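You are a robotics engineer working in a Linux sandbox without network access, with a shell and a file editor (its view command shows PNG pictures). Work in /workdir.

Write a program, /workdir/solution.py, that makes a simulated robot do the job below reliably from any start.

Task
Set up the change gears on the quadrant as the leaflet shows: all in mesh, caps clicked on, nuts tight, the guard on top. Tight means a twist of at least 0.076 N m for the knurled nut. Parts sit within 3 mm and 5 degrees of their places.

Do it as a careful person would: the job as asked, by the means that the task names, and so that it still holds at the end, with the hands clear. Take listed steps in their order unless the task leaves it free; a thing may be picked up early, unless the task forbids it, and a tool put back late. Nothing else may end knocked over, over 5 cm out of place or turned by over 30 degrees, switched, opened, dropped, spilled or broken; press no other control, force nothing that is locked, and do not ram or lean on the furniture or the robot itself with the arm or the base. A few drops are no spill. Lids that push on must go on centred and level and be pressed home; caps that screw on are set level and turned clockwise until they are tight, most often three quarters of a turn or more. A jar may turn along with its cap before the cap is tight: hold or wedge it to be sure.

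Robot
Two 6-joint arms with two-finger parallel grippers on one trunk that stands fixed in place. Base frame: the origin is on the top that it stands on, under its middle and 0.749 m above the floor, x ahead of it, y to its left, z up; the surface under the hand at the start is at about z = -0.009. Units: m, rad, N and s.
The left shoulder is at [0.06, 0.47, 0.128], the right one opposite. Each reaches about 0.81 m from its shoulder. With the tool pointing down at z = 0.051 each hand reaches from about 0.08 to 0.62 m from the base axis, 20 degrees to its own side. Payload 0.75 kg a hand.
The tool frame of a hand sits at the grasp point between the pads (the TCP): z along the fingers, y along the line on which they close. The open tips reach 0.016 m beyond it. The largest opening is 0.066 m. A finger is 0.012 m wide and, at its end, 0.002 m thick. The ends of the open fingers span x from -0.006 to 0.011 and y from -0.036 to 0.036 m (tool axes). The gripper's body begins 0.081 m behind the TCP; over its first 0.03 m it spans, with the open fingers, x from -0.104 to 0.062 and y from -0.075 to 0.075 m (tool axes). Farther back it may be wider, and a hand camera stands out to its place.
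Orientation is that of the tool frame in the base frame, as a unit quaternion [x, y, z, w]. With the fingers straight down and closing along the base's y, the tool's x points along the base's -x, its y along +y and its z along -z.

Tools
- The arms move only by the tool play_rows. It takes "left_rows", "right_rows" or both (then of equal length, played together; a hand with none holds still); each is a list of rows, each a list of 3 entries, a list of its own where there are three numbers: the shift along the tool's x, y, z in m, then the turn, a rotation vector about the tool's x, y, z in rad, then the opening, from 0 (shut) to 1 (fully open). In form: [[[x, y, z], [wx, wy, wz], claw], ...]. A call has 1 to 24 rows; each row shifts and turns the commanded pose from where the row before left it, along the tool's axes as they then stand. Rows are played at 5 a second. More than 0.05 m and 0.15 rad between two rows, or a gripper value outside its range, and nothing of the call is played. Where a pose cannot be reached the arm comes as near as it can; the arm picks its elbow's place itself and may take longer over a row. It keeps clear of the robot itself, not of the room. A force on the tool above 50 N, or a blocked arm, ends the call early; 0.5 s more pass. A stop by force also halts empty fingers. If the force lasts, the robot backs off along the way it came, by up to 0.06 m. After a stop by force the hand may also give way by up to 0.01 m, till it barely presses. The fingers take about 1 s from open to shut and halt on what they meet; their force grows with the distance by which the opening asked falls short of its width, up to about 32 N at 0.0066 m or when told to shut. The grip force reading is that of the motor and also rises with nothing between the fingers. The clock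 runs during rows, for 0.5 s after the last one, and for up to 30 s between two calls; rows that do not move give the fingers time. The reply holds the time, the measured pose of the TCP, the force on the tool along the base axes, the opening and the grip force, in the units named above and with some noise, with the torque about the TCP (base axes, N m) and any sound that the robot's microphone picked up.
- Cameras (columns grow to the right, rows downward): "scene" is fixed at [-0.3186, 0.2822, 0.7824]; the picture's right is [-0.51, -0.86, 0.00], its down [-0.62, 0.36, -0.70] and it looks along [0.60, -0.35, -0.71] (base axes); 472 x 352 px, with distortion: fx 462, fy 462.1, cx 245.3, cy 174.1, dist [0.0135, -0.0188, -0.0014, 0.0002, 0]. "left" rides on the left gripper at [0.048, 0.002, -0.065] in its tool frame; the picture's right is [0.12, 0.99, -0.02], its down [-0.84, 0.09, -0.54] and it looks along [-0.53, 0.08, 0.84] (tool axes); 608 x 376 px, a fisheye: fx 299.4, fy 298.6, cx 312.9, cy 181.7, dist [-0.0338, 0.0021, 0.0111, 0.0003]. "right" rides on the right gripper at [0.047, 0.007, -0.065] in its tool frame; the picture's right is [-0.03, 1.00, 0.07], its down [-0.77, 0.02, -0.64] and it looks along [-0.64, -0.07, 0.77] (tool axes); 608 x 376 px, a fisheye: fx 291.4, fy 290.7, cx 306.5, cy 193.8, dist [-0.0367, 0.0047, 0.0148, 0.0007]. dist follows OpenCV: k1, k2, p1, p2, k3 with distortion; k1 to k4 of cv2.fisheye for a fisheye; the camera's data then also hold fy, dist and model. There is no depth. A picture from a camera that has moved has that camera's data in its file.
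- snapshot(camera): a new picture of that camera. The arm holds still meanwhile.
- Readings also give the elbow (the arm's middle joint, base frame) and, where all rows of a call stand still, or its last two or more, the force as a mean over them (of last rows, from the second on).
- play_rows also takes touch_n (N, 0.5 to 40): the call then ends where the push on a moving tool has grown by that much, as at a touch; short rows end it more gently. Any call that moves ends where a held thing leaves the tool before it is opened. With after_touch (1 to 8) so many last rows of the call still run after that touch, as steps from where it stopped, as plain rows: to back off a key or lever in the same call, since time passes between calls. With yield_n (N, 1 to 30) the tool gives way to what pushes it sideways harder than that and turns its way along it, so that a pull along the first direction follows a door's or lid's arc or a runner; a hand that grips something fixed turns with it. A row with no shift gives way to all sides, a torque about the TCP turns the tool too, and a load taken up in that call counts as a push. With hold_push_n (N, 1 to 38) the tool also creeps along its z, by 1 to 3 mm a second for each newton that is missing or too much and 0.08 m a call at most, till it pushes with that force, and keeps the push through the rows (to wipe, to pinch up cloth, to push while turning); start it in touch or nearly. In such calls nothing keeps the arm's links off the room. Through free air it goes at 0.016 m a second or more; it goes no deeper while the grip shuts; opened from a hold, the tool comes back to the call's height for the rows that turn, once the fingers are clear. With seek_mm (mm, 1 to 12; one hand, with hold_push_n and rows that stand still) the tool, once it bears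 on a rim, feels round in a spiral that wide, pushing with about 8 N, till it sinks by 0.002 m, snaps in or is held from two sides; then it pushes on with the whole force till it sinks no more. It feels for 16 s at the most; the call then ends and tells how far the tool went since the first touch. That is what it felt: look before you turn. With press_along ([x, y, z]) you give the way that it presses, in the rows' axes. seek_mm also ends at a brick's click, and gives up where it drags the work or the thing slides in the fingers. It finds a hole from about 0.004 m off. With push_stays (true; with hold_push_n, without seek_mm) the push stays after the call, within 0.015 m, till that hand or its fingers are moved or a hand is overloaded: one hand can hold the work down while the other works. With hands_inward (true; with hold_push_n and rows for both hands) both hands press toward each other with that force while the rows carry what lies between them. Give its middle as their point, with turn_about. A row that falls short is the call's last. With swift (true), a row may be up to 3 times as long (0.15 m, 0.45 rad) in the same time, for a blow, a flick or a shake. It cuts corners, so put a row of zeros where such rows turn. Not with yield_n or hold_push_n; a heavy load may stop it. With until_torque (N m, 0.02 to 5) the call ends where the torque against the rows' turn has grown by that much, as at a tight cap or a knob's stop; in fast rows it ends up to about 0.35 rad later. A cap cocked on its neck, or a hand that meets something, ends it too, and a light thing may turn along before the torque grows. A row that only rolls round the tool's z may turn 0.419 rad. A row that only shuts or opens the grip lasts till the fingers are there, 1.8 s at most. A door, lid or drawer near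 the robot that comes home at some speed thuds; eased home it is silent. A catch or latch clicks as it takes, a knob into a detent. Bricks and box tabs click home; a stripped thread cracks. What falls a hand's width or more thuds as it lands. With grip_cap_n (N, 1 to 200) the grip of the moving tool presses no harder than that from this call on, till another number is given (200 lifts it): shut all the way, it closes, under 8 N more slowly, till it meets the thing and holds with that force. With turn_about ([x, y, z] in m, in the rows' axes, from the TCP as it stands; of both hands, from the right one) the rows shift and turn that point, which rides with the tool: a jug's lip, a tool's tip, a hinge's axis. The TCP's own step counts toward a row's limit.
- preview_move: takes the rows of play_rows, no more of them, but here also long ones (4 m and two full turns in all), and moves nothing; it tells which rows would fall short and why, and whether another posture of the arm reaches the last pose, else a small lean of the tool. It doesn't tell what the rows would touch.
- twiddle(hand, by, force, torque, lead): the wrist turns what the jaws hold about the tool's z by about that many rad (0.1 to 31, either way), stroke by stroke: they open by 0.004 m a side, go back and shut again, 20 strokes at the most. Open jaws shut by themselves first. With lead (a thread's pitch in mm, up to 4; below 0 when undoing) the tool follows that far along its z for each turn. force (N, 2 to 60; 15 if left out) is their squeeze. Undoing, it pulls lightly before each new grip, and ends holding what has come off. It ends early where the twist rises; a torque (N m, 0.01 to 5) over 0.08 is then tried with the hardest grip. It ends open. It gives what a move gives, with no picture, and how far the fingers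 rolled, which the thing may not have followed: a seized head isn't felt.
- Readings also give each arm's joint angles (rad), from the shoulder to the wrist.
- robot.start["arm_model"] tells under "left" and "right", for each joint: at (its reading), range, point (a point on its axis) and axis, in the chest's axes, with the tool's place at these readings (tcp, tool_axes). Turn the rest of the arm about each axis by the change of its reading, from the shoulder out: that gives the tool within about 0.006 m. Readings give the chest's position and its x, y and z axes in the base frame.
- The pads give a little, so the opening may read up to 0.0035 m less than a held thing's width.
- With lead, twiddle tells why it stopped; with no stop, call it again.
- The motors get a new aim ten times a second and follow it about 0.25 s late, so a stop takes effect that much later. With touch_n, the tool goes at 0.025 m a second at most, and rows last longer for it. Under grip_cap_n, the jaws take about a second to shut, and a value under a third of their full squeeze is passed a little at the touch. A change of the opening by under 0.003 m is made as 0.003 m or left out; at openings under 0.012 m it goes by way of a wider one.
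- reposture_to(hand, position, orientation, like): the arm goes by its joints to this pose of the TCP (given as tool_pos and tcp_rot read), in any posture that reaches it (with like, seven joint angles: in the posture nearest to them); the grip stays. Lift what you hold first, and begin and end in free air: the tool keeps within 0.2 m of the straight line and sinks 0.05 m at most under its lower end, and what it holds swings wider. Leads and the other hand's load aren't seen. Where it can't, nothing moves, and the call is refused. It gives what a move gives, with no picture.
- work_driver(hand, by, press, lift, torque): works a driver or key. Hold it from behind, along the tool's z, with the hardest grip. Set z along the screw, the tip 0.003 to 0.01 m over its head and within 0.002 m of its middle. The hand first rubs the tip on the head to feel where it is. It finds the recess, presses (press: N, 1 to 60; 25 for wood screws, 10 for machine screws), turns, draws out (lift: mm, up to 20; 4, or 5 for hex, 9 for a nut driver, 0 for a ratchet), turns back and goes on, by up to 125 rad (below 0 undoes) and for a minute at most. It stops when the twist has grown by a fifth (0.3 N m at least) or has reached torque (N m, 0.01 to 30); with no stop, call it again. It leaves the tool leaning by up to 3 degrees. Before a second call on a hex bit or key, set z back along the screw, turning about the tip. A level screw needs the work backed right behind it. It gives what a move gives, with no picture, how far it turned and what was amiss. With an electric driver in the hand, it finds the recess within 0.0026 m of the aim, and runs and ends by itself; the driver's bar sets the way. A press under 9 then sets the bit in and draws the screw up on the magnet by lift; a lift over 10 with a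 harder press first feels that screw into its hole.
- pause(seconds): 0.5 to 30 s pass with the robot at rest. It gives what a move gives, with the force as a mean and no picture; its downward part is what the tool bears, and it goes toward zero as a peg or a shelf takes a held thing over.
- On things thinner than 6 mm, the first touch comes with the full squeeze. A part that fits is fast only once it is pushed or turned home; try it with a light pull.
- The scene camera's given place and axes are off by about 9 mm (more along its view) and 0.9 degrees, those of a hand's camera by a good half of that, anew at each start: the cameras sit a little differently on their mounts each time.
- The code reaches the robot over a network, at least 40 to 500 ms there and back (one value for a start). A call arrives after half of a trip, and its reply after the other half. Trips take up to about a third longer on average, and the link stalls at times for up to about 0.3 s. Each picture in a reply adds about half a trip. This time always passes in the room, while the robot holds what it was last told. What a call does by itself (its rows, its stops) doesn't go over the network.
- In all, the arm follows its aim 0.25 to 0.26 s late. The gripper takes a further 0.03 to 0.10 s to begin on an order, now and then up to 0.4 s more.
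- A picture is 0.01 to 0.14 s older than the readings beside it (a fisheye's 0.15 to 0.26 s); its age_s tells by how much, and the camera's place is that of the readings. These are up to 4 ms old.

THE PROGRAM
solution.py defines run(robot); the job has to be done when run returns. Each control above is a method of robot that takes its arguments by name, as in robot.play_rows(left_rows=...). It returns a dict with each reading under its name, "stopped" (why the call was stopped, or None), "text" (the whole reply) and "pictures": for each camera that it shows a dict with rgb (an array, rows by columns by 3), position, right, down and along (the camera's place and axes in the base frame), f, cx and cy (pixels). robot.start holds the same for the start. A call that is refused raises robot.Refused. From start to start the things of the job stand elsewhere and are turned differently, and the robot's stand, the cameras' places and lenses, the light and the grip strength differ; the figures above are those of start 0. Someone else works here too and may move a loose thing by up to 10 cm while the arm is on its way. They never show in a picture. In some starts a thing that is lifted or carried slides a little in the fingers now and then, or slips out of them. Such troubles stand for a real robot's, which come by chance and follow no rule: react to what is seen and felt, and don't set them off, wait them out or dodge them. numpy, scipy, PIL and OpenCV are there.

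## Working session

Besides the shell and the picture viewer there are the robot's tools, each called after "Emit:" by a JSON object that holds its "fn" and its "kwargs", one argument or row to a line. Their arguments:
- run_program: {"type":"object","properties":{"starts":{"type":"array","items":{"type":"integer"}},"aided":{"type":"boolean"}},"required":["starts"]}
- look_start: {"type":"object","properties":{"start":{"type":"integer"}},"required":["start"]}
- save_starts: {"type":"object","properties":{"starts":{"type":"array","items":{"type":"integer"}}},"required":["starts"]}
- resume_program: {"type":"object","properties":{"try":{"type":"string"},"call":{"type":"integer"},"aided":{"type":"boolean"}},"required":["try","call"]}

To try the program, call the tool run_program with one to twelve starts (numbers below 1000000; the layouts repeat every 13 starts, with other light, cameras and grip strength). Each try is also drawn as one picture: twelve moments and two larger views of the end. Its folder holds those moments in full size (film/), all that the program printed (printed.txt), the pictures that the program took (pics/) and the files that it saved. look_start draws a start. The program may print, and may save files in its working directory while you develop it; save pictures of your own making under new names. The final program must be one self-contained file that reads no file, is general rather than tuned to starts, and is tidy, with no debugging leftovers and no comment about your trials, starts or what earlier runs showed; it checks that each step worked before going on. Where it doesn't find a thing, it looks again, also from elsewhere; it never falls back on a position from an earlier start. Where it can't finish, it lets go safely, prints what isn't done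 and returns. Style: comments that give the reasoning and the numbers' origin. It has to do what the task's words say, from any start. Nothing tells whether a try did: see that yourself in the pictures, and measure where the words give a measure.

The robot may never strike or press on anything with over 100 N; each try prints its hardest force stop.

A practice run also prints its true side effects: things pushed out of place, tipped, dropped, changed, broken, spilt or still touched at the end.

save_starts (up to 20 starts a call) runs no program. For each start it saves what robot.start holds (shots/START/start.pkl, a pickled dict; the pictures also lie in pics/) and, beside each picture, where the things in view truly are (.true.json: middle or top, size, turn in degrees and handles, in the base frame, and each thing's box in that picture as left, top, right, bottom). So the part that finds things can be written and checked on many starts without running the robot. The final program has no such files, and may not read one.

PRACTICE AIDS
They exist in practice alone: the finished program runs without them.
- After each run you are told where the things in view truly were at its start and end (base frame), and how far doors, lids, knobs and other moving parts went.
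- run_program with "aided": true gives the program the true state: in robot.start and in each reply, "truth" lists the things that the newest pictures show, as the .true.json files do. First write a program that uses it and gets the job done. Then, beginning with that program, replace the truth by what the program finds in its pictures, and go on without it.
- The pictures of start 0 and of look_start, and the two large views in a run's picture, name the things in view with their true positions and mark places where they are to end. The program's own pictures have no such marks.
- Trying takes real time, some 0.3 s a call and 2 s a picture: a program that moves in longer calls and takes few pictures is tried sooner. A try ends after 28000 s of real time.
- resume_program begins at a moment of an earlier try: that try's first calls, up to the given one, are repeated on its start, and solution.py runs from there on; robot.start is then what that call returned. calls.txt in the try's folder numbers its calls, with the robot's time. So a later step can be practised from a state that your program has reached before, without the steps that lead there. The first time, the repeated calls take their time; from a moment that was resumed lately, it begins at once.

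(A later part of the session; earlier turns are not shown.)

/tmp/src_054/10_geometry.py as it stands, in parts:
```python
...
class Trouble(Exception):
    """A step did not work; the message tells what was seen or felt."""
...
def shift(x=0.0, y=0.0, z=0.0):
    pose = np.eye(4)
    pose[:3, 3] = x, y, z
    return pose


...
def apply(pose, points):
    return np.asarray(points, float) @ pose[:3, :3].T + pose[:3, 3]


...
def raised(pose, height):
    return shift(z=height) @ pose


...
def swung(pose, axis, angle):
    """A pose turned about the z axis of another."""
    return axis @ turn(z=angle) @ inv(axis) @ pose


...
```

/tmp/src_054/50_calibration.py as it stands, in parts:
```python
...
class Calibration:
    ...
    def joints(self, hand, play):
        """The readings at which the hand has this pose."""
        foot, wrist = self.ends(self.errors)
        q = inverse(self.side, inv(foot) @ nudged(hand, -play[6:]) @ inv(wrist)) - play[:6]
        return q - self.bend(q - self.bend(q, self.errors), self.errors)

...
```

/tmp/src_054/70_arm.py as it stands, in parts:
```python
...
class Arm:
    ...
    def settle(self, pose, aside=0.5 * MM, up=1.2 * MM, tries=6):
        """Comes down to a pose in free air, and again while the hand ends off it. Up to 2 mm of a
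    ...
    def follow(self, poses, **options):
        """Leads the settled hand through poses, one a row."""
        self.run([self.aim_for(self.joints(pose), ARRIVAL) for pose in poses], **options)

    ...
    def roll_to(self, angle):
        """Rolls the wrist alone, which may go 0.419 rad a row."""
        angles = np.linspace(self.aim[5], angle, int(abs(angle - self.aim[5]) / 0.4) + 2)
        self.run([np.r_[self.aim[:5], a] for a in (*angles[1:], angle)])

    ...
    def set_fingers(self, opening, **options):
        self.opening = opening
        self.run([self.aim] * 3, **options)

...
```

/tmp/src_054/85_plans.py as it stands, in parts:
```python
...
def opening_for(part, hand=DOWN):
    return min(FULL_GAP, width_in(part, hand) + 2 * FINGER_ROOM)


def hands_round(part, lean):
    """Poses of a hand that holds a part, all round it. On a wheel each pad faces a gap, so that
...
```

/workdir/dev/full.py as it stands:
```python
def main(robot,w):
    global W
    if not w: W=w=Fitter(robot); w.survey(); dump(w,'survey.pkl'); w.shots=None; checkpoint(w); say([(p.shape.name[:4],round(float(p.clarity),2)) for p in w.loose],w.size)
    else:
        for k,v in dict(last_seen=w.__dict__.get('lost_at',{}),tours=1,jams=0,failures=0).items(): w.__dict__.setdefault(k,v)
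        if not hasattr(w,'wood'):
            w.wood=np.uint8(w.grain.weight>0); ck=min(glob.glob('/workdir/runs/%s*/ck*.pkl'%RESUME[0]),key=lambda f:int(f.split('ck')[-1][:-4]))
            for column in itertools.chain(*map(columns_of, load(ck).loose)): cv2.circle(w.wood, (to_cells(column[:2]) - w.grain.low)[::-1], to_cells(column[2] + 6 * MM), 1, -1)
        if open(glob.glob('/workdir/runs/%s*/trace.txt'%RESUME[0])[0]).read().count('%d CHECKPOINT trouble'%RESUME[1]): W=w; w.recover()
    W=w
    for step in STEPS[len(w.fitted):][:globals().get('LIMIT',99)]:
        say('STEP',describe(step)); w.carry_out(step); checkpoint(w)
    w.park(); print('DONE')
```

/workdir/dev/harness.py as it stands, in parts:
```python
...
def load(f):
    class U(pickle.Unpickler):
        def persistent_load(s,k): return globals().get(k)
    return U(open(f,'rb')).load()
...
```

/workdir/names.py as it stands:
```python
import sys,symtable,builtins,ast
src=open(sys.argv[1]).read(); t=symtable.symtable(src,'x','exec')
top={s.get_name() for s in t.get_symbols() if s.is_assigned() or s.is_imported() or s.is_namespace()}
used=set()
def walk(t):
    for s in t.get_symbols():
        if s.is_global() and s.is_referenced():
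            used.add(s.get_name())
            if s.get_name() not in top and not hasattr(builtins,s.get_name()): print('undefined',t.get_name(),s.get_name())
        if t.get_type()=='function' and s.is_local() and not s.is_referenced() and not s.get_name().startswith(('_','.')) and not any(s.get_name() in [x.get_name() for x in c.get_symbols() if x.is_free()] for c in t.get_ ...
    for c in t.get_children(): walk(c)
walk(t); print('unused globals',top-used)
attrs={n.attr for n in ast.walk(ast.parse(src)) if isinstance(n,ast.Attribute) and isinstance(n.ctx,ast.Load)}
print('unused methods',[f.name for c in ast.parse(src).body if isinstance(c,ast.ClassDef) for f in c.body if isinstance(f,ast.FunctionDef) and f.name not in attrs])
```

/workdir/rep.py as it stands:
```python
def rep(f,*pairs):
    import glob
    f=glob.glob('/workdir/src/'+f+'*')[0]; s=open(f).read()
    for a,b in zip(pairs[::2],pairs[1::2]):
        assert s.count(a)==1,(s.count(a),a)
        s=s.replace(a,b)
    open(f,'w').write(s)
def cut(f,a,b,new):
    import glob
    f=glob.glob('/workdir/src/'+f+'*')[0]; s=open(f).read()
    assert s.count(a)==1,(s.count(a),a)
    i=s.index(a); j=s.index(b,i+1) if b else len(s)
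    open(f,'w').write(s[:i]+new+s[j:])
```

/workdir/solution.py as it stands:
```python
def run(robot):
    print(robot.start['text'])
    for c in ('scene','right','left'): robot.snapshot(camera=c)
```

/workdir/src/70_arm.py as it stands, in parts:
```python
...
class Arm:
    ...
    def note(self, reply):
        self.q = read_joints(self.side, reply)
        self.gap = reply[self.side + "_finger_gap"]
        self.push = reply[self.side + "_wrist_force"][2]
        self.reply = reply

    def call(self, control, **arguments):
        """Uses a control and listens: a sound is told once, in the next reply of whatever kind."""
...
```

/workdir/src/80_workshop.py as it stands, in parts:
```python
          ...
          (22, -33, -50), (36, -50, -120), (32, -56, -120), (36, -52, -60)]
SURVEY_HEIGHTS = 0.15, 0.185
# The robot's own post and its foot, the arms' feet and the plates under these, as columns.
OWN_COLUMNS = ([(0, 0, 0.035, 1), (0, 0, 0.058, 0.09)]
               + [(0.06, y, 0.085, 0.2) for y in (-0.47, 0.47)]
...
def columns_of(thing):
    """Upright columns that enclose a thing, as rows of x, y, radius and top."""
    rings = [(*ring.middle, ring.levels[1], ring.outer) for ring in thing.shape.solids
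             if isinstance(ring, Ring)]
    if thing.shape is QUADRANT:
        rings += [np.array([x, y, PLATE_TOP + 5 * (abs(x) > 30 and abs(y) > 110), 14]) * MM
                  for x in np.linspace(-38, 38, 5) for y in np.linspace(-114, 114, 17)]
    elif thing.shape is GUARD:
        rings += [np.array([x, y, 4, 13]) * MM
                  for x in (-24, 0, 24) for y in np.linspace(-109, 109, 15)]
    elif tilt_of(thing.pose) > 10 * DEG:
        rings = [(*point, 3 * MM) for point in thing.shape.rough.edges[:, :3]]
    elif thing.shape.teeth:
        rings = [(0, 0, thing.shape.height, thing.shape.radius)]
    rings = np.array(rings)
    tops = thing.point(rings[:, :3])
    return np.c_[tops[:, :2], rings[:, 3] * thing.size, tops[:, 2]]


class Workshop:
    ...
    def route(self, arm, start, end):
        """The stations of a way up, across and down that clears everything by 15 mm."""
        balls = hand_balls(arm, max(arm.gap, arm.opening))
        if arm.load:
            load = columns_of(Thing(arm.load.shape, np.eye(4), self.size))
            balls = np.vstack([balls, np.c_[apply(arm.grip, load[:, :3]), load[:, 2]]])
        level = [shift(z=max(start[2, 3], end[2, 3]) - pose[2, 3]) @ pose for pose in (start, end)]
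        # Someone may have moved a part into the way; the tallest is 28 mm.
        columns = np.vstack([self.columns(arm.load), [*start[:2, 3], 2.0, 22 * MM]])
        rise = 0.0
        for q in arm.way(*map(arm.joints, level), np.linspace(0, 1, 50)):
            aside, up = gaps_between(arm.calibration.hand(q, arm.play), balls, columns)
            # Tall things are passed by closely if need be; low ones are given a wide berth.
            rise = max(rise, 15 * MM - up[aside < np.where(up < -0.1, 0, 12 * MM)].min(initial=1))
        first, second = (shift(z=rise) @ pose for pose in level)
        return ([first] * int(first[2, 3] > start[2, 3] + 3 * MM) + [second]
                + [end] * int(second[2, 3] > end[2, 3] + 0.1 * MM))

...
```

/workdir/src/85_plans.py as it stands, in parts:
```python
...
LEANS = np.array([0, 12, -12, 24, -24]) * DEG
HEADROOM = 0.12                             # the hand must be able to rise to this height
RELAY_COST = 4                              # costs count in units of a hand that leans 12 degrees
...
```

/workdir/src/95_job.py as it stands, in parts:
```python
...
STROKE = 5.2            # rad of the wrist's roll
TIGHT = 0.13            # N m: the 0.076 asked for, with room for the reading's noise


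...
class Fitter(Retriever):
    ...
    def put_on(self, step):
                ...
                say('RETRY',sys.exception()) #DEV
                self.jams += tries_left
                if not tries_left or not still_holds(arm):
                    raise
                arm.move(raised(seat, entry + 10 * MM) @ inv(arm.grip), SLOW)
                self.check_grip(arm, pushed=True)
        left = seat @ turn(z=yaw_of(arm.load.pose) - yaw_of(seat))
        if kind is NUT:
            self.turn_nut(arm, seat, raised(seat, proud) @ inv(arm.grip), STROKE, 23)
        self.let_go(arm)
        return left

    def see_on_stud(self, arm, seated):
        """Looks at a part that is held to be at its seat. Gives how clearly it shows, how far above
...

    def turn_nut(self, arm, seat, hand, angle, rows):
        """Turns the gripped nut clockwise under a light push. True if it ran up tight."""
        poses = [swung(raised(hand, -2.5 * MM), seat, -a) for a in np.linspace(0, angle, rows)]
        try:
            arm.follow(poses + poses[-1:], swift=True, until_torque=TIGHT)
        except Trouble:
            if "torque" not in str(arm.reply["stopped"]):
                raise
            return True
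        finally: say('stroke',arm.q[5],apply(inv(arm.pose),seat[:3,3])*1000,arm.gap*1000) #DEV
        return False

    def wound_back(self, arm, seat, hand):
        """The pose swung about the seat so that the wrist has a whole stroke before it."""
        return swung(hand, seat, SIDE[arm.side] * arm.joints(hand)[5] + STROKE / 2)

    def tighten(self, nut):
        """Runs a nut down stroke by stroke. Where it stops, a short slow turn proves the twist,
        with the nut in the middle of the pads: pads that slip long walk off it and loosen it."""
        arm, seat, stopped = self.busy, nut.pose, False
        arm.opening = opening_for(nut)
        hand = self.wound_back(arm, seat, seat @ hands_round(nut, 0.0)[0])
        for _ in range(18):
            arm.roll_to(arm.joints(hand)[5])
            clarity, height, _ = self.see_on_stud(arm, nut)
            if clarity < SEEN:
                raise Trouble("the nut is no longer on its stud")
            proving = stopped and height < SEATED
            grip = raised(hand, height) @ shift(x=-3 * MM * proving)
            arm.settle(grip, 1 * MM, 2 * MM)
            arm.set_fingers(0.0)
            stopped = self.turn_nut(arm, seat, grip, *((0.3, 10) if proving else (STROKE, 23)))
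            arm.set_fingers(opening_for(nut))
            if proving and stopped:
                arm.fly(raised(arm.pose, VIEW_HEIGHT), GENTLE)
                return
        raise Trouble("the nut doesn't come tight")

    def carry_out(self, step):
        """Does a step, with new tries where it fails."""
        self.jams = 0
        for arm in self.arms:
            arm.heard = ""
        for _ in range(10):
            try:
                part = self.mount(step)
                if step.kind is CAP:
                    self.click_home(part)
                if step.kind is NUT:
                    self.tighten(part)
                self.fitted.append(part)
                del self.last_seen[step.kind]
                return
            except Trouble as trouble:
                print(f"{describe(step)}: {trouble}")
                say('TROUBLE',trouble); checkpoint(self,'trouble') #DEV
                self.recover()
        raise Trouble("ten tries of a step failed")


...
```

View /workdir/v/a.png

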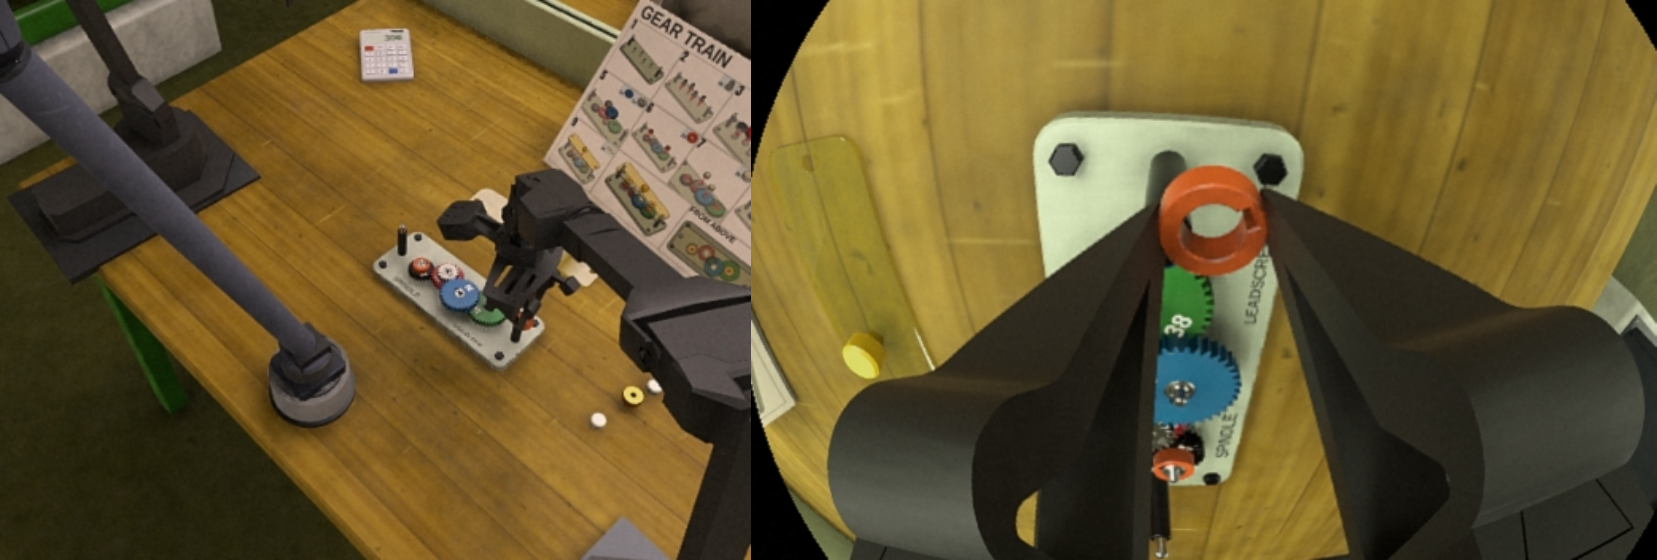

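```bash
cd /workdir && grep -n "PIN_TOP\|POST_TOP\|STUD_TOPS\|^POSTS\|^STUDS" src/35*.py; sed -n '/^def forward/,/^def read_joints/p' src/10*.py; python - <<'E'
import json,numpy as np
np.set_printoptions(precision=3,suppress=True)
for k in (963,966,975,1004,1007,1015):
    j=json.load(open('/workdir/runs/055_start75/pics/%d_right.json'%k)); print(k,{a:np.array(j[a]) for a in ('position','right','along')})
j=json.load(open('/workdir/runs/058_start75/pics/972_right.json')); print({a:np.array(j[a]) for a in ('position','right','along')})
E
grep -h "out of reach\|short" runs/0[2-4]*/trace.txt | grep play_rows | cut -c1-330 | head
```

```text
103:POST_Y, POST_TOP, PIN_TOP = 110, 64, 77
116:STUDS = [(-8.5, 62.0), (8.1, 24.75), (-9.1, -14.0), (8.1, -52.65)]
117:STUD_TOPS = [45, 46, 46, 45]
121:    + [Ring(0, 13.8, PLATE_TOP, POST_TOP, 0, y) for y in (POST_Y, -POST_Y)]
122:    + [Ring(0, 8, PLATE_TOP, top, *stud, outlined=False) for stud, top in zip(STUDS, STUD_TOPS)],
def forward(side, q):
    """The TCP's pose at these angles of waist, shoulder, elbow, forearm roll, wrist and roll."""
    sense = SIDE[side]
    return (elbow_pose(side, q) @ shift(z=FOREARM) @ turn(z=sense * q[3]) @ turn(y=q[4])
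            @ turn(z=sense * q[5]) @ shift(z=WRIST_TO_TCP))


def inverse(side, pose):
    """The elbow-up joint angles for a pose of the TCP; out of reach, those of a stretched arm."""
    sense = SIDE[side]
    wrist = pose[:3, 3] - pose[:3, 2] * WRIST_TO_TCP - shoulder(side)
    cosine = (wrist @ wrist - UPPER_ARM ** 2 - FOREARM ** 2) / (2 * UPPER_ARM * FOREARM)
    bend = np.arccos(np.clip(cosine, -1, 1))
    lean = (np.arctan2(norm(wrist[:2]), wrist[2])
            - np.arctan2(FOREARM * np.sin(bend), UPPER_ARM + FOREARM * np.cos(bend)))
    rest = (turn(z=bearing(wrist)) @ turn(y=lean + bend)).T @ pose
    return np.array([sense * bearing(wrist), lean - CRANK, bend + CRANK,
                     sense * bearing(rest[:, 2]), tilt_of(rest),
                     sense * np.arctan2(rest[2, 1], -rest[2, 0])])


def jacobian(function, x):
    """The steps of a pose-valued function for a unit change in each entry of x (6, n)."""
    here = function(x)
    return np.array([step_between(here, function(x + d)) for d in np.eye(len(x)) * 1e-5]).T / 1e-5


def read_joints(side, reply):
963 {'position': array([ 0.136, -0.272,  0.073]), 'right': array([ 0.396,  0.918, -0.016]), 'along': array([ 0.616, -0.279, -0.737])}
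966 {'position': array([ 0.137, -0.272,  0.113]), 'right': array([ 0.407,  0.913, -0.018]), 'along': array([ 0.618, -0.29 , -0.731])}
975 {'position': array([ 0.137, -0.271,  0.092]), 'right': array([ 0.402,  0.916, -0.007]), 'along': array([ 0.617, -0.276, -0.737])}
1004 {'position': array([ 0.134, -0.274,  0.073]), 'right': array([ 0.349,  0.937, -0.007]), 'along': array([ 0.623, -0.237, -0.746])}
1007 {'position': array([ 0.135, -0.275,  0.114]), 'right': array([0.355, 0.935, 0.   ]), 'along': array([ 0.624, -0.237, -0.744])}
1015 {'position': array([ 0.295, -0.101,  0.123]), 'right': array([-0.658, -0.744,  0.118]), 'along': array([-0.489,  0.303, -0.818])}
{'position': array([ 0.263, -0.179,  0.156]), 'right': array([-0.957, -0.268,  0.113]), 'along': array([-0.228,  0.454, -0.861])}
519  ! play_rows left hand out of reach, approached as far as the arm can: row 6 (row 6: the arm would meet the robot's body; short by 0.007 m and 0.0 rad)
330  ! play_rows right hand out of reach, approached as far as the arm can: row 5 (row 5: the arm would meet the robot's body; short by 0.005 m and 0.0 rad)
341  ! play_rows right hand out of reach, approached as far as the arm can: row 6 (row 6: the arm would meet the robot's body; short by 0.01 m and 0.0 rad)
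352  ! play_rows right hand out of reach, approached as far as the arm can: row 5 (row 5: the arm would meet the robot's body; short by 0.01 m and 0.0 rad)
363  ! play_rows right hand out of reach, approached as far as the arm can: row 7 (row 7: the arm would meet the robot's body; short by 0.006 m and 0.0 rad)
371  ! play_rows right hand out of reach, approached as far as the arm can: row 3 (row 3: the arm would meet the robot's body; short by 0.005 m and 0.0 rad)
591  ! play_rows left hand out of reach, approached as far as the arm can: row 1 (row 1: the arm is stretched; short by 0.005 m and 0.0 rad)
333  ! play_rows right hand out of reach, approached as far as the arm can: row 3 (row 3: the arm would meet the robot's body; short by 0.008 m and 0.0 rad)
```

```bash
cd /workdir && sed -n 100,135p src/35*.py; cat d.py | head -30
```

```text
            [(6.8, 19.8), (8, 20.8), (24.9, 20.7), (26, 11.2), (17.3, 0), (8, 0)]],
           [circle(6.8, 20.3), circle(25.3, 20.3)], (26, 16, 9))

POST_Y, POST_TOP, PIN_TOP = 110, 64, 77
SHEET = rounded_rectangle(72.3, 242.5, 12, 4)
GUARD = Kind("guard", [Ring(0, 26, 17, 26.2), Ring(0, 23, 26.2, 28), Ring(0, 10, 4, 17)],
             [circle(26, 26.2), circle(26, 17), SHEET], [circle(26, 26.5)], (26, 21.5, 9))
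GUARD.clear = True

STOCK = {SLEEVE: 4, BLACK: 1, RED: 1, GOLD: 1, GREEN: 1, SILVER: 1, BLUE: 1, COLLAR: 2, CAP: 2,
         NUT: 2, GUARD: 1}

# The quadrant: its y axis runs along it, from the leadscrew's end to the spindle's, which is on
# the left as one reads its lettering. The studs zigzag by 24 degrees, half a millimetre farther
# apart than the wheels' pitch circles need.
PLATE_WIDTH, PLATE_LENGTH, PLATE_TOP = 104, 256, 14
STUDS = [(-8.5, 62.0), (8.1, 24.75), (-9.1, -14.0), (8.1, -52.65)]
STUD_TOPS = [45, 46, 46, 45]
RIM = rounded_rectangle(PLATE_WIDTH, PLATE_LENGTH, 14, 12.6)
QUADRANT = Shape(
    [Block(list(itertools.product((-50, 50), (-122, 122), (0, 12.6))))]
    + [Ring(0, 13.8, PLATE_TOP, POST_TOP, 0, y) for y in (POST_Y, -POST_Y)]
    + [Ring(0, 8, PLATE_TOP, top, *stud, outlined=False) for stud, top in zip(STUDS, STUD_TOPS)],
    [RIM] + [circle(13.8, PLATE_TOP, 0, y) for y in (POST_Y, -POST_Y)])
# development helper: loads the program's sections and the recorded pictures
import sys,time,glob; sys.path.insert(0,'/workdir')
from u import *
for _f in sorted(glob.glob('/workdir/src/[0-9]*.py')): exec(compile(open(_f).read(),_f,'exec'))
np.set_printoptions(suppress=True,linewidth=200,precision=2)
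def shots7(s,n=7):
    L=logs(n,s); cal={k:Calibration(k,L[0]['r']) for k in SIDE}; S=[]
    for e in L:
        if e['kind']=='snap' and e['cam']!='scene':
            k=e['hand']; x=Shot(e['r']['pictures'][k],cal[k],read_joints(k,e['last']),e['last'][k+'_finger_gap'],np.zeros(12)); x.tag=e['tag']; x.e={a:b for a,b in e.items() if a!='r'}; S.append(x)
    return cal,S,L
def g8(im,k=127): return np.uint8(np.clip(128+im*k,0,255))
def M(s):
    c,S,G=pickle.load(open(f"/workdir/dev/m{s}.pkl","rb")); return c,[x for x in S if x.clear is not None],G
def ortho(x,c,z,w,h,res,yaw=0):
    v,u=np.mgrid[:h,:w]; P=apply(shift(c[0],c[1],z)@turn(z=yaw),np.stack([-(v-(h-1)/2)*res,-(u-(w-1)/2)*res,0*u],-1))
    px=x.project(P); return sample(x.rgb,px,cv2.INTER_CUBIC),sample(x.clear,px,cv2.INTER_NEAREST)
def lookat(x,p,half,n=220,things=(),others=()):
    # upright pinhole crop aimed at p
    d=p-x.eye; D=norm(d); d/=D; r=np.cross(d,[0,0,1.]); r/=norm(r); dn=np.cross(d,r)
    v,u=(np.mgrid[:n,:n]-(n-1)/2)*2*half/n
    im=sample(x.rgb,x.project(p+u[...,None]*r+v[...,None]*dn),cv2.INTER_CUBIC)
    for t in things:
        for P in t.outline(x,[x.hand,*others])[0]:
            e=P-x.eye; e=e*D/(e@d); cv2.circle(im,tuple(int(round((a*n/2/half+(n-1)/2)*16)) for a in (e@r,e@dn)),6,(0,255,255),-1,cv2.LINE_AA,4)
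    return im
KN={'red change wheel':RED,'keyed sleeve':SLEEVE,'spacing collar':COLLAR,'knurled nut':NUT,'black change wheel':BLACK,'gold change wheel':GOLD,'green change wheel':GREEN,'silver change wheel':SILVER,'blue change wheel':BLUE,'retaining cap':CAP,'gear guard':GUARD}
def rzmap(items,R,Z,step=0.1):
    # mean edge contrast over circles (r,z) about given axes; and flank contrast
    rs=np.arange(0,R,step); zs=np.arange(*Z,step); A=np.zeros((2,len(zs),len(rs))); N=np.zeros((2,len(zs),len(rs)))+1e-3
```

```bash
cd /workdir && cat > /tmp/e.py <<'E'
from rep import *
rep('80','''    if thing.shape is QUADRANT:
        rings += [np.array([x, y, PLATE_TOP + 5 * (abs(x) > 30 and abs(y) > 110), 14]) * MM
                  for x in np.linspace(-38, 38, 5) for y in np.linspace(-114, 114, 17)]
''','''    if thing.shape is QUADRANT:
        # The plate with the bolts in its corners, and the pins on the posts.
        rings += [np.array([x, y, PLATE_TOP + 5 * (abs(x) > 30 and abs(y) > 110), 14]) * MM
                  for x in np.linspace(-38, 38, 5) for y in np.linspace(-114, 114, 17)]
        rings += [np.array([0, y, PIN_TOP, 4]) * MM for y in (POST_Y, -POST_Y)]
''',
'''that clears everything by 15 mm."""''','''that clears everything."""''',
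'''            rise = max(rise, 15 * MM - up[aside < np.where(up < -0.1, 0, 12 * MM)].min(initial=1))''',
'''            rise = max(rise, BERTH - up[aside < np.where(up < -0.1, 0, 12 * MM)].min(initial=1))''',
'''SURVEY_HEIGHTS = 0.15, 0.185
''','''SURVEY_HEIGHTS = 0.15, 0.185
BERTH = 20 * MM     # over what a hand passes; on its way it may sag by half of that
''')
rep('85','HEADROOM = 0.12                             #','HEADROOM = 0.135                            #')
rep('70','''        self.reply = reply

    def call''','''        self.twist = reply[self.side + "_torque"][2]
        self.reply = reply

    def call''')
rep('95','''TIGHT = 0.13            # N m: the 0.076 asked for, with room for the reading's noise
''','''TIGHT = 0.076           # N m, as the task asks
TWIST_NOISE = 0.027     # N m in one reading
''')
cut('95','    def turn_nut(','    def wound_back','''    def run_down(self, arm, seat, hand):
        """Turns the gripped nut by a stroke under a light push. True if it has met a twist."""
        poses = [swung(raised(hand, -2.5 * MM), seat, -a) for a in np.linspace(0, STROKE, 23)]
        try:
            arm.follow(poses + poses[-1:], swift=True, until_torque=TIGHT + 2 * TWIST_NOISE)
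        except Trouble:
            if "torque" not in str(arm.reply["stopped"]):
                raise
            return True
        finally: say('stroke',arm.q[5],apply(inv(arm.pose),seat[:3,3])*1000,arm.gap*1000) #DEV
        return False

    def nip_up(self, arm, seat, hand):
        """Grips the nut and turns it on in small steps. True if it takes the twist asked for. A stop
        on torque won't do for this: the wrist then springs back and takes the nut along."""
        def twist_at(degrees):
            arm.follow([swung(raised(hand, -2.5 * MM * (not arm.opening)), seat, -degrees * DEG)] * 2)
            say('twist',degrees,arm.twist) #DEV
            return arm.twist

        # With the fingers still open, the wrist's own friction shows.
        idle, twists = np.mean([twist_at(degrees) for degrees in range(2, 14, 2)]), []
        arm.set_fingers(0.0)
        for degrees in range(14, 48, 2):
            twists.append(twist_at(degrees) - idle)
            if twists[-1] > 3 * TIGHT:
                return True
        # Pads that grip poorly slip before that.
        return np.mean(twists[-6:]) > TIGHT + TWIST_NOISE / 2

''')
cut('95','    def tighten(','    def carry_out','''    def tighten(self, nut):
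        """Runs a nut down stroke by stroke and nips it up, for that with the nut in the middle of
        the pads: pads that slip long walk off it."""
        arm, seat, run_home = self.busy, nut.pose, False
        arm.opening = opening_for(nut)
        hand = self.wound_back(arm, seat, seat @ hands_round(nut, 0.0)[0])
        for count in range(18):
            arm.roll_to(arm.joints(hand)[5])
            clarity, height, _ = self.see_on_stud(arm, nut)
            if clarity < SEEN:
                raise Trouble("the nut is no longer on its stud")
            nipping = run_home and height < SEATED
            grip = raised(hand, height) @ shift(x=-3 * MM * nipping)
            arm.settle(grip, 1 * MM, 2 * MM)
            if nipping:
                tight, run_home = self.nip_up(arm, seat, grip), False
            else:
                arm.set_fingers(0.0)
                # Nine strokes are more than its six turns, even if the pads slip unfelt.
                tight, run_home = False, self.run_down(arm, seat, grip) or count >= 8
            arm.set_fingers(opening_for(nut))
            if tight:
                arm.fly(raised(arm.pose, VIEW_HEIGHT), GENTLE)
                self.see_on_stud(arm, nut) #DEV
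                return
        raise Trouble("the nut doesn't come tight")

''')
rep('95','self.turn_nut(arm, seat, raised(seat, proud) @ inv(arm.grip), STROKE, 23)','self.run_down(arm, seat, raised(seat, proud) @ inv(arm.grip))',
'''        """Grips the nut and turns it on in small steps. True if it takes the twist asked for. A stop
        on torque won't do for this: the wrist then springs back and takes the nut along."""
        def twist_at(degrees):
            arm.follow([swung(raised(hand, -2.5 * MM * (not arm.opening)), seat, -degrees * DEG)] * 2)
''','''        """Grips the nut and turns it on in small steps. True if it takes the twist asked for. After
        a stop on torque, the wrist would spring back and take the nut along."""
        def twist_at(degrees, push=0.0):
            arm.follow([swung(raised(hand, -push), seat, -degrees * DEG)] * 2)
''','twist_at(degrees) - idle','twist_at(degrees, 2.5 * MM) - idle')
E
PYTHONPATH=. python /tmp/e.py; ./fin; awk 'length>100' solution.py; python names.py solution.py | grep -v 'unused local'; grep -n "HEADROOM" src/*.py; ./mk dev/full.py
```

```text
  2505  15699 123806 solution.py
unused globals {'run', '_'}
unused methods []
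src/85_plans.py:9:HEADROOM = 0.135                            # the hand must be able to rise to this height
src/85_plans.py:46:    if not (arm.reaches(pose) and arm.reaches(raised(pose, max(0, HEADROOM - pose[2, 3])))):
```

Emit:
{"fn": "run_program", "kwargs": {
  "starts": [76,75,60,74,65],
  "aided": true
}}

```text
start 76: the program ran to its end; ended at 1857 s after 1253 calls; force stops 0; side effects: none; picture: runs/059_start76/film.png
truly, at the start (base frame, m): black change wheel middle [0.27, 0.376, 0.002], turned 105.0 degrees; red change wheel middle [0.036, -0.307, 0.002], turned -113.0 degrees; gold change wheel middle [0.169, 0.141, 0.002], turned 63.0 degrees; green change wheel middle [0.412, 0.176, 0.002], turned -125.0 degrees; silver change wheel middle [0.12, -0.018, 0.002], turned -79.0 degrees; blue change wheel middle [0.27, 0.221, 0.002], turned 106.0 degrees; keyed sleeve middle [0.274, -0.295, 0.008], turned -33.0 degrees; keyed sleeve middle [0.182, -0.317, 0.008], turned 171.0 degrees; keyed sleeve middle [0.211, -0.465, 0.008], turned -172.0 degrees; keyed sleeve middle [0.443, -0.189, 0.008], turned 133.0 degrees; spacing collar middle [0.038, 0.217, 0.002], turned -71.0 degrees; spacing collar middle [0.14, -0.101, 0.002], turned 58.0 degrees; gear guard middle [0.375, 0.02, 0.01], turned 130.0 degrees; knurled nut middle [0.21, -0.357, 0.007], turned 44.0 degrees; retaining cap middle [0.134, 0.061, 0.002], turned -168.0 degrees; knurled nut middle [0.068, -0.102, 0.007], turned 76.0 degrees
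truly, at the end (base frame, m): black change wheel middle [0.234, 0.002, 0.019], turned -139.0 degrees; red change wheel middle [0.246, -0.036, 0.019], turned -108.0 degrees; green change wheel middle [0.237, -0.109, 0.019], turned -159.0 degrees; silver change wheel middle [0.246, -0.035, 0.028], turned -110.0 degrees; blue change wheel middle [0.225, -0.071, 0.028], turned -121.0 degrees; spacing collar middle [0.237, -0.109, 0.028], turned -157.0 degrees; spacing collar middle [0.234, 0.002, 0.028], turned -139.0 degrees; gear guard middle [0.235, -0.058, 0.072], turned 83.0 degrees; knurled nut middle [0.237, -0.11, 0.044], turned 92.0 degrees; retaining cap middle [0.225, -0.071, 0.039], turned -175.0 degrees; knurled nut middle [0.234, 0.002, 0.044], turned 117.0 degrees; retaining cap middle [0.246, -0.036, 0.039], turned -101.0 degrees; clipboard middle [0.473, -0.591, 0.007], turned -98.0 degrees; calculator middle [0.639, 0.411, 0.007], turned -77.0 degrees; leaflet middle [0.611, -0.21, 0.138], turned -98.0 degrees
guard on the posts: stopped in row 8 (left hand): the held thing left the tool; the commanded pose is now the measured one
DONE
calls 1253 real 1673 cpu 156 mem 507

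start 75: the program ran to its end; ended at 2450 s after 1432 calls; force stops 0; side effects: none; picture: runs/059_start75/film.png
truly, at the start (base frame, m): black change wheel middle [0.087, -0.141, -0.001], turned 55.0 degrees; red change wheel middle [0.267, 0.133, -0.001], turned -18.0 degrees; gold change wheel middle [0.148, 0.09, -0.001], turned -77.0 degrees; green change wheel middle [0.245, 0.444, -0.001], turned -74.0 degrees; silver change wheel middle [0.202, 0.315, -0.001], turned 18.0 degrees; blue change wheel middle [0.363, 0.248, -0.001], turned 67.0 degrees; keyed sleeve middle [0.363, -0.224, 0.005], turned 33.0 degrees; keyed sleeve middle [0.297, -0.205, 0.005], turned -24.0 degrees; keyed sleeve middle [-0.027, -0.122, 0.005], turned 48.0 degrees; keyed sleeve middle [0.184, -0.123, 0.005], turned -97.0 degrees; spacing collar middle [0.17, -0.284, -0.001], turned 83.0 degrees; spacing collar middle [0.169, 0.009, -0.001], turned 69.0 degrees; gear guard middle [0.405, -0.008, 0.007], turned 97.0 degrees; knurled nut middle [0.459, -0.188, 0.004], turned 41.0 degrees; retaining cap middle [0.239, -0.269, -0.001], turned 163.0 degrees; knurled nut middle [0.292, -0.278, 0.004], turned -40.0 degrees
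truly, at the end (base frame, m): black change wheel middle [0.225, 0.041, 0.016], turned -14.0 degrees; red change wheel middle [0.243, 0.006, 0.016], turned -106.0 degrees; green change wheel middle [0.249, -0.067, 0.016], turned -119.0 degrees; silver change wheel middle [0.243, 0.007, 0.025], turned -102.0 degrees; blue change wheel middle [0.229, -0.032, 0.025], turned 79.0 degrees; keyed sleeve middle [0.249, -0.067, 0.019], turned -121.0 degrees; spacing collar middle [0.249, -0.067, 0.025], turned -122.0 degrees; spacing collar middle [0.225, 0.041, 0.025], turned -14.0 degrees; gear guard middle [0.237, -0.018, 0.069], turned 94.0 degrees; knurled nut middle [0.249, -0.068, 0.041], turned -118.0 degrees; retaining cap middle [0.243, 0.006, 0.036], turned -173.0 degrees; knurled nut middle [0.225, 0.041, 0.041], turned -152.0 degrees; retaining cap middle [0.23, -0.032, 0.036], turned 31.0 degrees; calculator middle [0.525, 0.471, 0.003], turned -37.0 degrees; clipboard middle [0.569, -0.486, 0.003], turned -86.0 degrees
nut on stud 1: the right hand stays 5 mm off its aim
DONE
calls 1432 real 2001 cpu 183 mem 481

start 60: the program ran to its end; ended at 2012 s after 1301 calls; force stops 0; side effects: none; picture: runs/059_start60/film.png
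truly, at the start (base frame, m): black change wheel middle [0.518, 0.283, -0.002], turned -7.0 degrees; red change wheel middle [0.481, 0.11, -0.002], turned -96.0 degrees; gold change wheel middle [0.481, -0.248, -0.002], turned -151.0 degrees; green change wheel middle [0.221, 0.345, -0.002], turned 178.0 degrees; silver change wheel middle [0.19, 0.044, -0.002], turned 119.0 degrees; blue change wheel middle [0.288, 0.169, -0.002], turned -114.0 degrees; keyed sleeve middle [0.184, -0.019, 0.006], turned 41.0 degrees; keyed sleeve middle [0.272, -0.213, 0.006], turned -59.0 degrees; keyed sleeve middle [0.198, -0.403, 0.006], turned 101.0 degrees; keyed sleeve middle [0.34, -0.26, 0.006], turned -55.0 degrees; spacing collar middle [0.466, 0.174, -0.002], turned 7.0 degrees; spacing collar middle [0.092, -0.046, -0.002], turned -65.0 degrees; gear guard middle [0.374, 0.012, 0.007], turned 94.0 degrees; knurled nut middle [0.042, -0.199, 0.004], turned -26.0 degrees; retaining cap middle [0.487, -0.162, -0.001], turned 50.0 degrees; knurled nut middle [0.34, -0.334, 0.004], turned -117.0 degrees
truly, at the end (base frame, m): black change wheel middle [0.266, 0.053, 0.016], turned 115.0 degrees; red change wheel middle [0.283, 0.015, 0.016], turned -108.0 degrees; green change wheel middle [0.283, -0.063, 0.016], turned 126.0 degrees; silver change wheel middle [0.283, 0.015, 0.026], turned -108.0 degrees; blue change wheel middle [0.265, -0.023, 0.026], turned -105.0 degrees; spacing collar middle [0.282, -0.063, 0.026], turned 122.0 degrees; spacing collar middle [0.266, 0.052, 0.026], turned 115.0 degrees; gear guard middle [0.275, -0.01, 0.071], turned 90.0 degrees; knurled nut middle [0.266, 0.053, 0.043], turned -151.0 degrees; retaining cap middle [0.283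, 0.015, 0.038], turned 67.0 degrees; knurled nut middle [0.282, -0.062, 0.043], turned 171.0 degrees; retaining cap middle [0.265, -0.023, 0.038], turned 155.0 degrees; calculator middle [0.544, 0.47, 0.003], turned -48.0 degrees; clipboard middle [0.565, -0.49, 0.003], turned -96.0 degrees
DONE
calls 1301 real 1736 cpu 172 mem 508

start 74: the program ran to its end; ended at 1953 s after 1322 calls; force stops 0; side effects: none; picture: runs/059_start74/film.png
truly, at the start (base frame, m): black change wheel middle [0.454, -0.244, -0.004], turned 55.0 degrees; red change wheel middle [0.253, -0.24, -0.004], turned -157.0 degrees; gold change wheel middle [0.343, 0.084, -0.004], turned -24.0 degrees; green change wheel middle [0.3, 0.318, -0.004], turned -157.0 degrees; silver change wheel middle [0.12, 0.108, -0.004], turned 126.0 degrees; blue change wheel middle [0.127, 0.317, -0.004], turned -86.0 degrees; keyed sleeve middle [0.04, -0.333, 0.003], turned 13.0 degrees; keyed sleeve middle [0.332, -0.237, 0.003], turned -165.0 degrees; keyed sleeve middle [0.156, -0.21, 0.003], turned 66.0 degrees; keyed sleeve middle [0.044, -0.27, 0.003], turned 164.0 degrees; spacing collar middle [0.384, 0.157, -0.004], turned 140.0 degrees; spacing collar middle [0.338, -0.152, -0.004], turned -160.0 degrees; gear guard middle [0.431, -0.083, 0.005], turned -88.0 degrees; knurled nut middle [0.049, -0.123, 0.001], turned 106.0 degrees; retaining cap middle [0.089, -0.217, -0.003], turned 94.0 degrees; knurled nut middle [0.142, -0.111, 0.001], turned 38.0 degrees
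truly, at the end (base frame, m): black change wheel middle [0.256, 0.035, 0.014], turned 63.0 degrees; red change wheel middle [0.267, -0.005, 0.014], turned -117.0 degrees; green change wheel middle [0.256, -0.08, 0.014], turned -17.0 degrees; silver change wheel middle [0.268, -0.004, 0.024], turned -116.0 degrees; blue change wheel middle [0.245, -0.039, 0.024], turned -123.0 degrees; keyed sleeve middle [0.256, 0.035, 0.017], turned 63.0 degrees; keyed sleeve middle [0.245, -0.039, 0.017], turned -122.0 degrees; spacing collar middle [0.256, 0.035, 0.024], turned 64.0 degrees; spacing collar middle [0.256, -0.079, 0.024], turned -17.0 degrees; gear guard middle [0.256, -0.028, 0.068], turned -98.0 degrees; knurled nut middle [0.256, -0.08, 0.04], turned -97.0 degrees; retaining cap middle [0.245, -0.04, 0.035], turned 76.0 degrees; knurled nut middle [0.256, 0.035, 0.04], turned 171.0 degrees; retaining cap middle [0.267, -0.004, 0.035], turned -160.0 degrees; clipboard middle [0.478, -0.54, 0.001], turned -109.0 degrees; calculator middle [0.678, 0.384, 0.001], turned -41.0 degrees
DONE
calls 1322 real 1685 cpu 167 mem 516

start 65: the program ran to its end; ended at 2033 s after 1301 calls; force stops 0; side effects: none; picture: runs/059_start65/film.png
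truly, at the start (base frame, m): black change wheel middle [0.164, 0.181, -0.004], turned -174.0 degrees; red change wheel middle [0.288, -0.539, -0.004], turned -106.0 degrees; gold change wheel middle [0.168, 0.043, -0.004], turned 132.0 degrees; green change wheel middle [0.258, 0.22, -0.004], turned 56.0 degrees; silver change wheel middle [0.19, 0.266, -0.004], turned 175.0 degrees; blue change wheel middle [0.433, 0.233, -0.004], turned -151.0 degrees; keyed sleeve middle [0.489, -0.334, 0.003], turned -168.0 degrees; keyed sleeve middle [0.508, -0.201, 0.003], turned -52.0 degrees; keyed sleeve middle [0.354, -0.233, 0.003], turned 129.0 degrees; keyed sleeve middle [0.3, -0.202, 0.003], turned 155.0 degrees; spacing collar middle [0.18, -0.077, -0.004], turned -68.0 degrees; spacing collar middle [0.443, 0.152, -0.004], turned -93.0 degrees; gear guard middle [0.437, -0.013, 0.005], turned -101.0 degrees; knurled nut middle [0.321, -0.279, 0.002], turned -13.0 degrees; retaining cap middle [0.156, 0.003, -0.003], turned -156.0 degrees; knurled nut middle [0.365, -0.384, 0.002], turned -61.0 degrees
truly, at the end (base frame, m): black change wheel middle [0.26, 0.0, 0.014], turned 112.0 degrees; red change wheel middle [0.28, -0.035, 0.014], turned -118.0 degrees; gold change wheel middle [0.268, -0.076, 0.014], turned -113.0 degrees; green change wheel middle [0.289, -0.112, 0.014], turned -124.0 degrees; silver change wheel middle [0.28, -0.035, 0.024], turned -121.0 degrees; blue change wheel middle [0.268, -0.076, 0.024], turned -115.0 degrees; keyed sleeve middle [0.268, -0.076, 0.017], turned -112.0 degrees; spacing collar middle [0.259, 0.0, 0.024], turned 111.0 degrees; spacing collar middle [0.29, -0.112, 0.024], turned -125.0 degrees; gear guard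 middle [0.275, -0.06, 0.069], turned -83.0 degrees; knurled nut middle [0.259, 0.0, 0.04], turned -88.0 degrees; retaining cap middle [0.28, -0.035, 0.035], turned -178.0 degrees; knurled nut middle [0.29, -0.112, 0.04], turned -120.0 degrees; retaining cap middle [0.268, -0.076, 0.035], turned 148.0 degrees; calculator middle [0.544, 0.405, 0.0], turned -71.0 degrees; clipboard middle [0.642, -0.471, -0.001], turned -118.0 degrees
DONE
calls 1301 real 1734 cpu 165 mem 501
```

```bash
cd /workdir; cat > nt <<'E'
#!/usr/bin/env python
# nt RUN: how the nuts were tightened
import pickle,glob,sys,re,numpy as np
for d in sorted(glob.glob('/workdir/runs/%03d_*'%int(sys.argv[1]))):
    L={n:(name,kw,r) for n,name,kw,r in pickle.load(open(d+'/log.pkl','rb'))}
    print(d.split('/')[-1]); out=[]; on=False; idle=[]
    for l in open(d+'/trace.txt'):
        w=l.split()
        if len(w)<2: continue
        if w[1]=='STEP':
            if out: print('  ',' '.join(out)); out=[]
            on='nut' in l; seen=False
        if not on: continue
        if w[1]=='stroke': seen=True; out.append('s!' if L[int(w[0])][2]['stopped'] else 's')
        if w[1]=='twist':
            if int(w[2])<14: idle=idle[-5:]+[float(w[3])]
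            else: out.append(('N(%.2f) '%np.mean(idle) if w[2]=='14' else '')+'%d'%round(100*(float(w[3])-np.mean(idle))))
        if w[1]=='TROUBLE': out.append('TR')
        if w[1]=='stud' and seen and out[-1]!='s':
            T=[t for t in L[int(w[0])][2].get('truth') or [] if 'nut' in t['name'] and t['centre'][2]>0.03]
            if T: out.append('@%d'%min(T,key=lambda t:t['centre'][1])['yaw'])
E
chmod +x nt; ./nt 59; ./sm 59 -b; grep -n TROUBLE runs/059_start75/trace.txt
```

```text
059_start60
   s s s s s s s! @-138 N(0.02) 9 9 7 9 10 11 2 19 25 @-151
   s s s s s s s! @175 N(0.02) 10 9 16 28 @171
059_start65
   s! @-81 @-81 s s s s s s s! @-76 N(0.03) 2 12 20 12 11 11 22 47 @-88
   s s s s s s s! @-119 N(0.02) 14 42 @-120
059_start74
   s s s s s s s! @180 N(0.01) 6 6 8 8 19 38 @171
   s! @-16 @-16 s s s s s s! @-81 N(0.02) 8 12 6 11 16 5 11 12 34 @-97
059_start75
   s! @-155 @-155 s s s s s s s s! @-148 TR @-148 @-148 s! @-143 N(-0.01) 6 6 10 4 6 32 @-152
   s! @-119 @-119 s s s s s s s s! @-111 N(-0.02) 8 6 4 2 20 11 20 25 @-118
059_start76
   s s s s s s s! @131 N(-0.01) 3 6 6 2 10 6 8 36 @117
   s s s s s s s! @102 N(0.00) 0 -1 5 0 10 25 @92
== 059_start60
392 slee4 n63 F12 c23 R6/24 k45 R7 S@26 z-0
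797 coll1 n48 F11 c50 k46 L4/12 S@9 z1?44
1246 guarp n51 F9 c36 L2/12 z0
== 059_start65
323 slee4 n50 F12 c31 R0 S@25 z-1
655 silv2 n52 F12 c52 k47 L3 S@10 z-0
822 coll4 n96 F12 c43 k16 k27 L5 R1 S@10 z1
1247 guarp n50 F6 c31 R3/12 S@11 z-0
== 059_start74
138 slee1 n77 F13 c28 R2 k26 R2 S@24 S@15 S@14 S@9 z0?37
517 red2 n64 F10 c47 k45 R0 S@19 S@17 z-1?47
1270 guarp n48 F8 c35 R1 z-1?45
== 059_start75
403 blac1 n85 F12 c36 k12 k6 k11 k10 k20 R1 S@20 S@17 z-1?44
573 gold3 n76 F8 c30 k0 k22 L3 S@19 z0?32 z-1 z1?26
914 coll4 n57 F10 c56 k22 R2 S@9 z0
1089 nut1 n162 F6 c48 R1 z7 z7?46 z6 z5 z4 z4 z3 z2 z1 z1 TR1209( hand stays 5 mm off its aim) z1 z1 z1 z1
1377 guarp n51 F9 c38 R2/12 S@11 z-0
== 059_start76
678 coll1 n54 F9 c55 k75 R2 S@9 z0
732 coll4 n93 F12 c37 k15 k27 L6 R2 S@9 z-1
1135 guarp n114 F10 c44 L2/12 TR1154(ded pose is now measured one) L2/12 S@11 z-1
952:1209 TROUBLE the right hand stays 5 mm off its aim
```

```bash
cd /workdir && cp -r src /tmp/src_060 && ./fin && wc -l solution.py && awk 'length>100' solution.py && python names.py solution.py | grep -v 'unused local'; grep -n "DEV\|truth\|open(" solution.py | head; cp solution.py /tmp/final_060.py
```

```text
  2505  15699 123806 solution.py
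```

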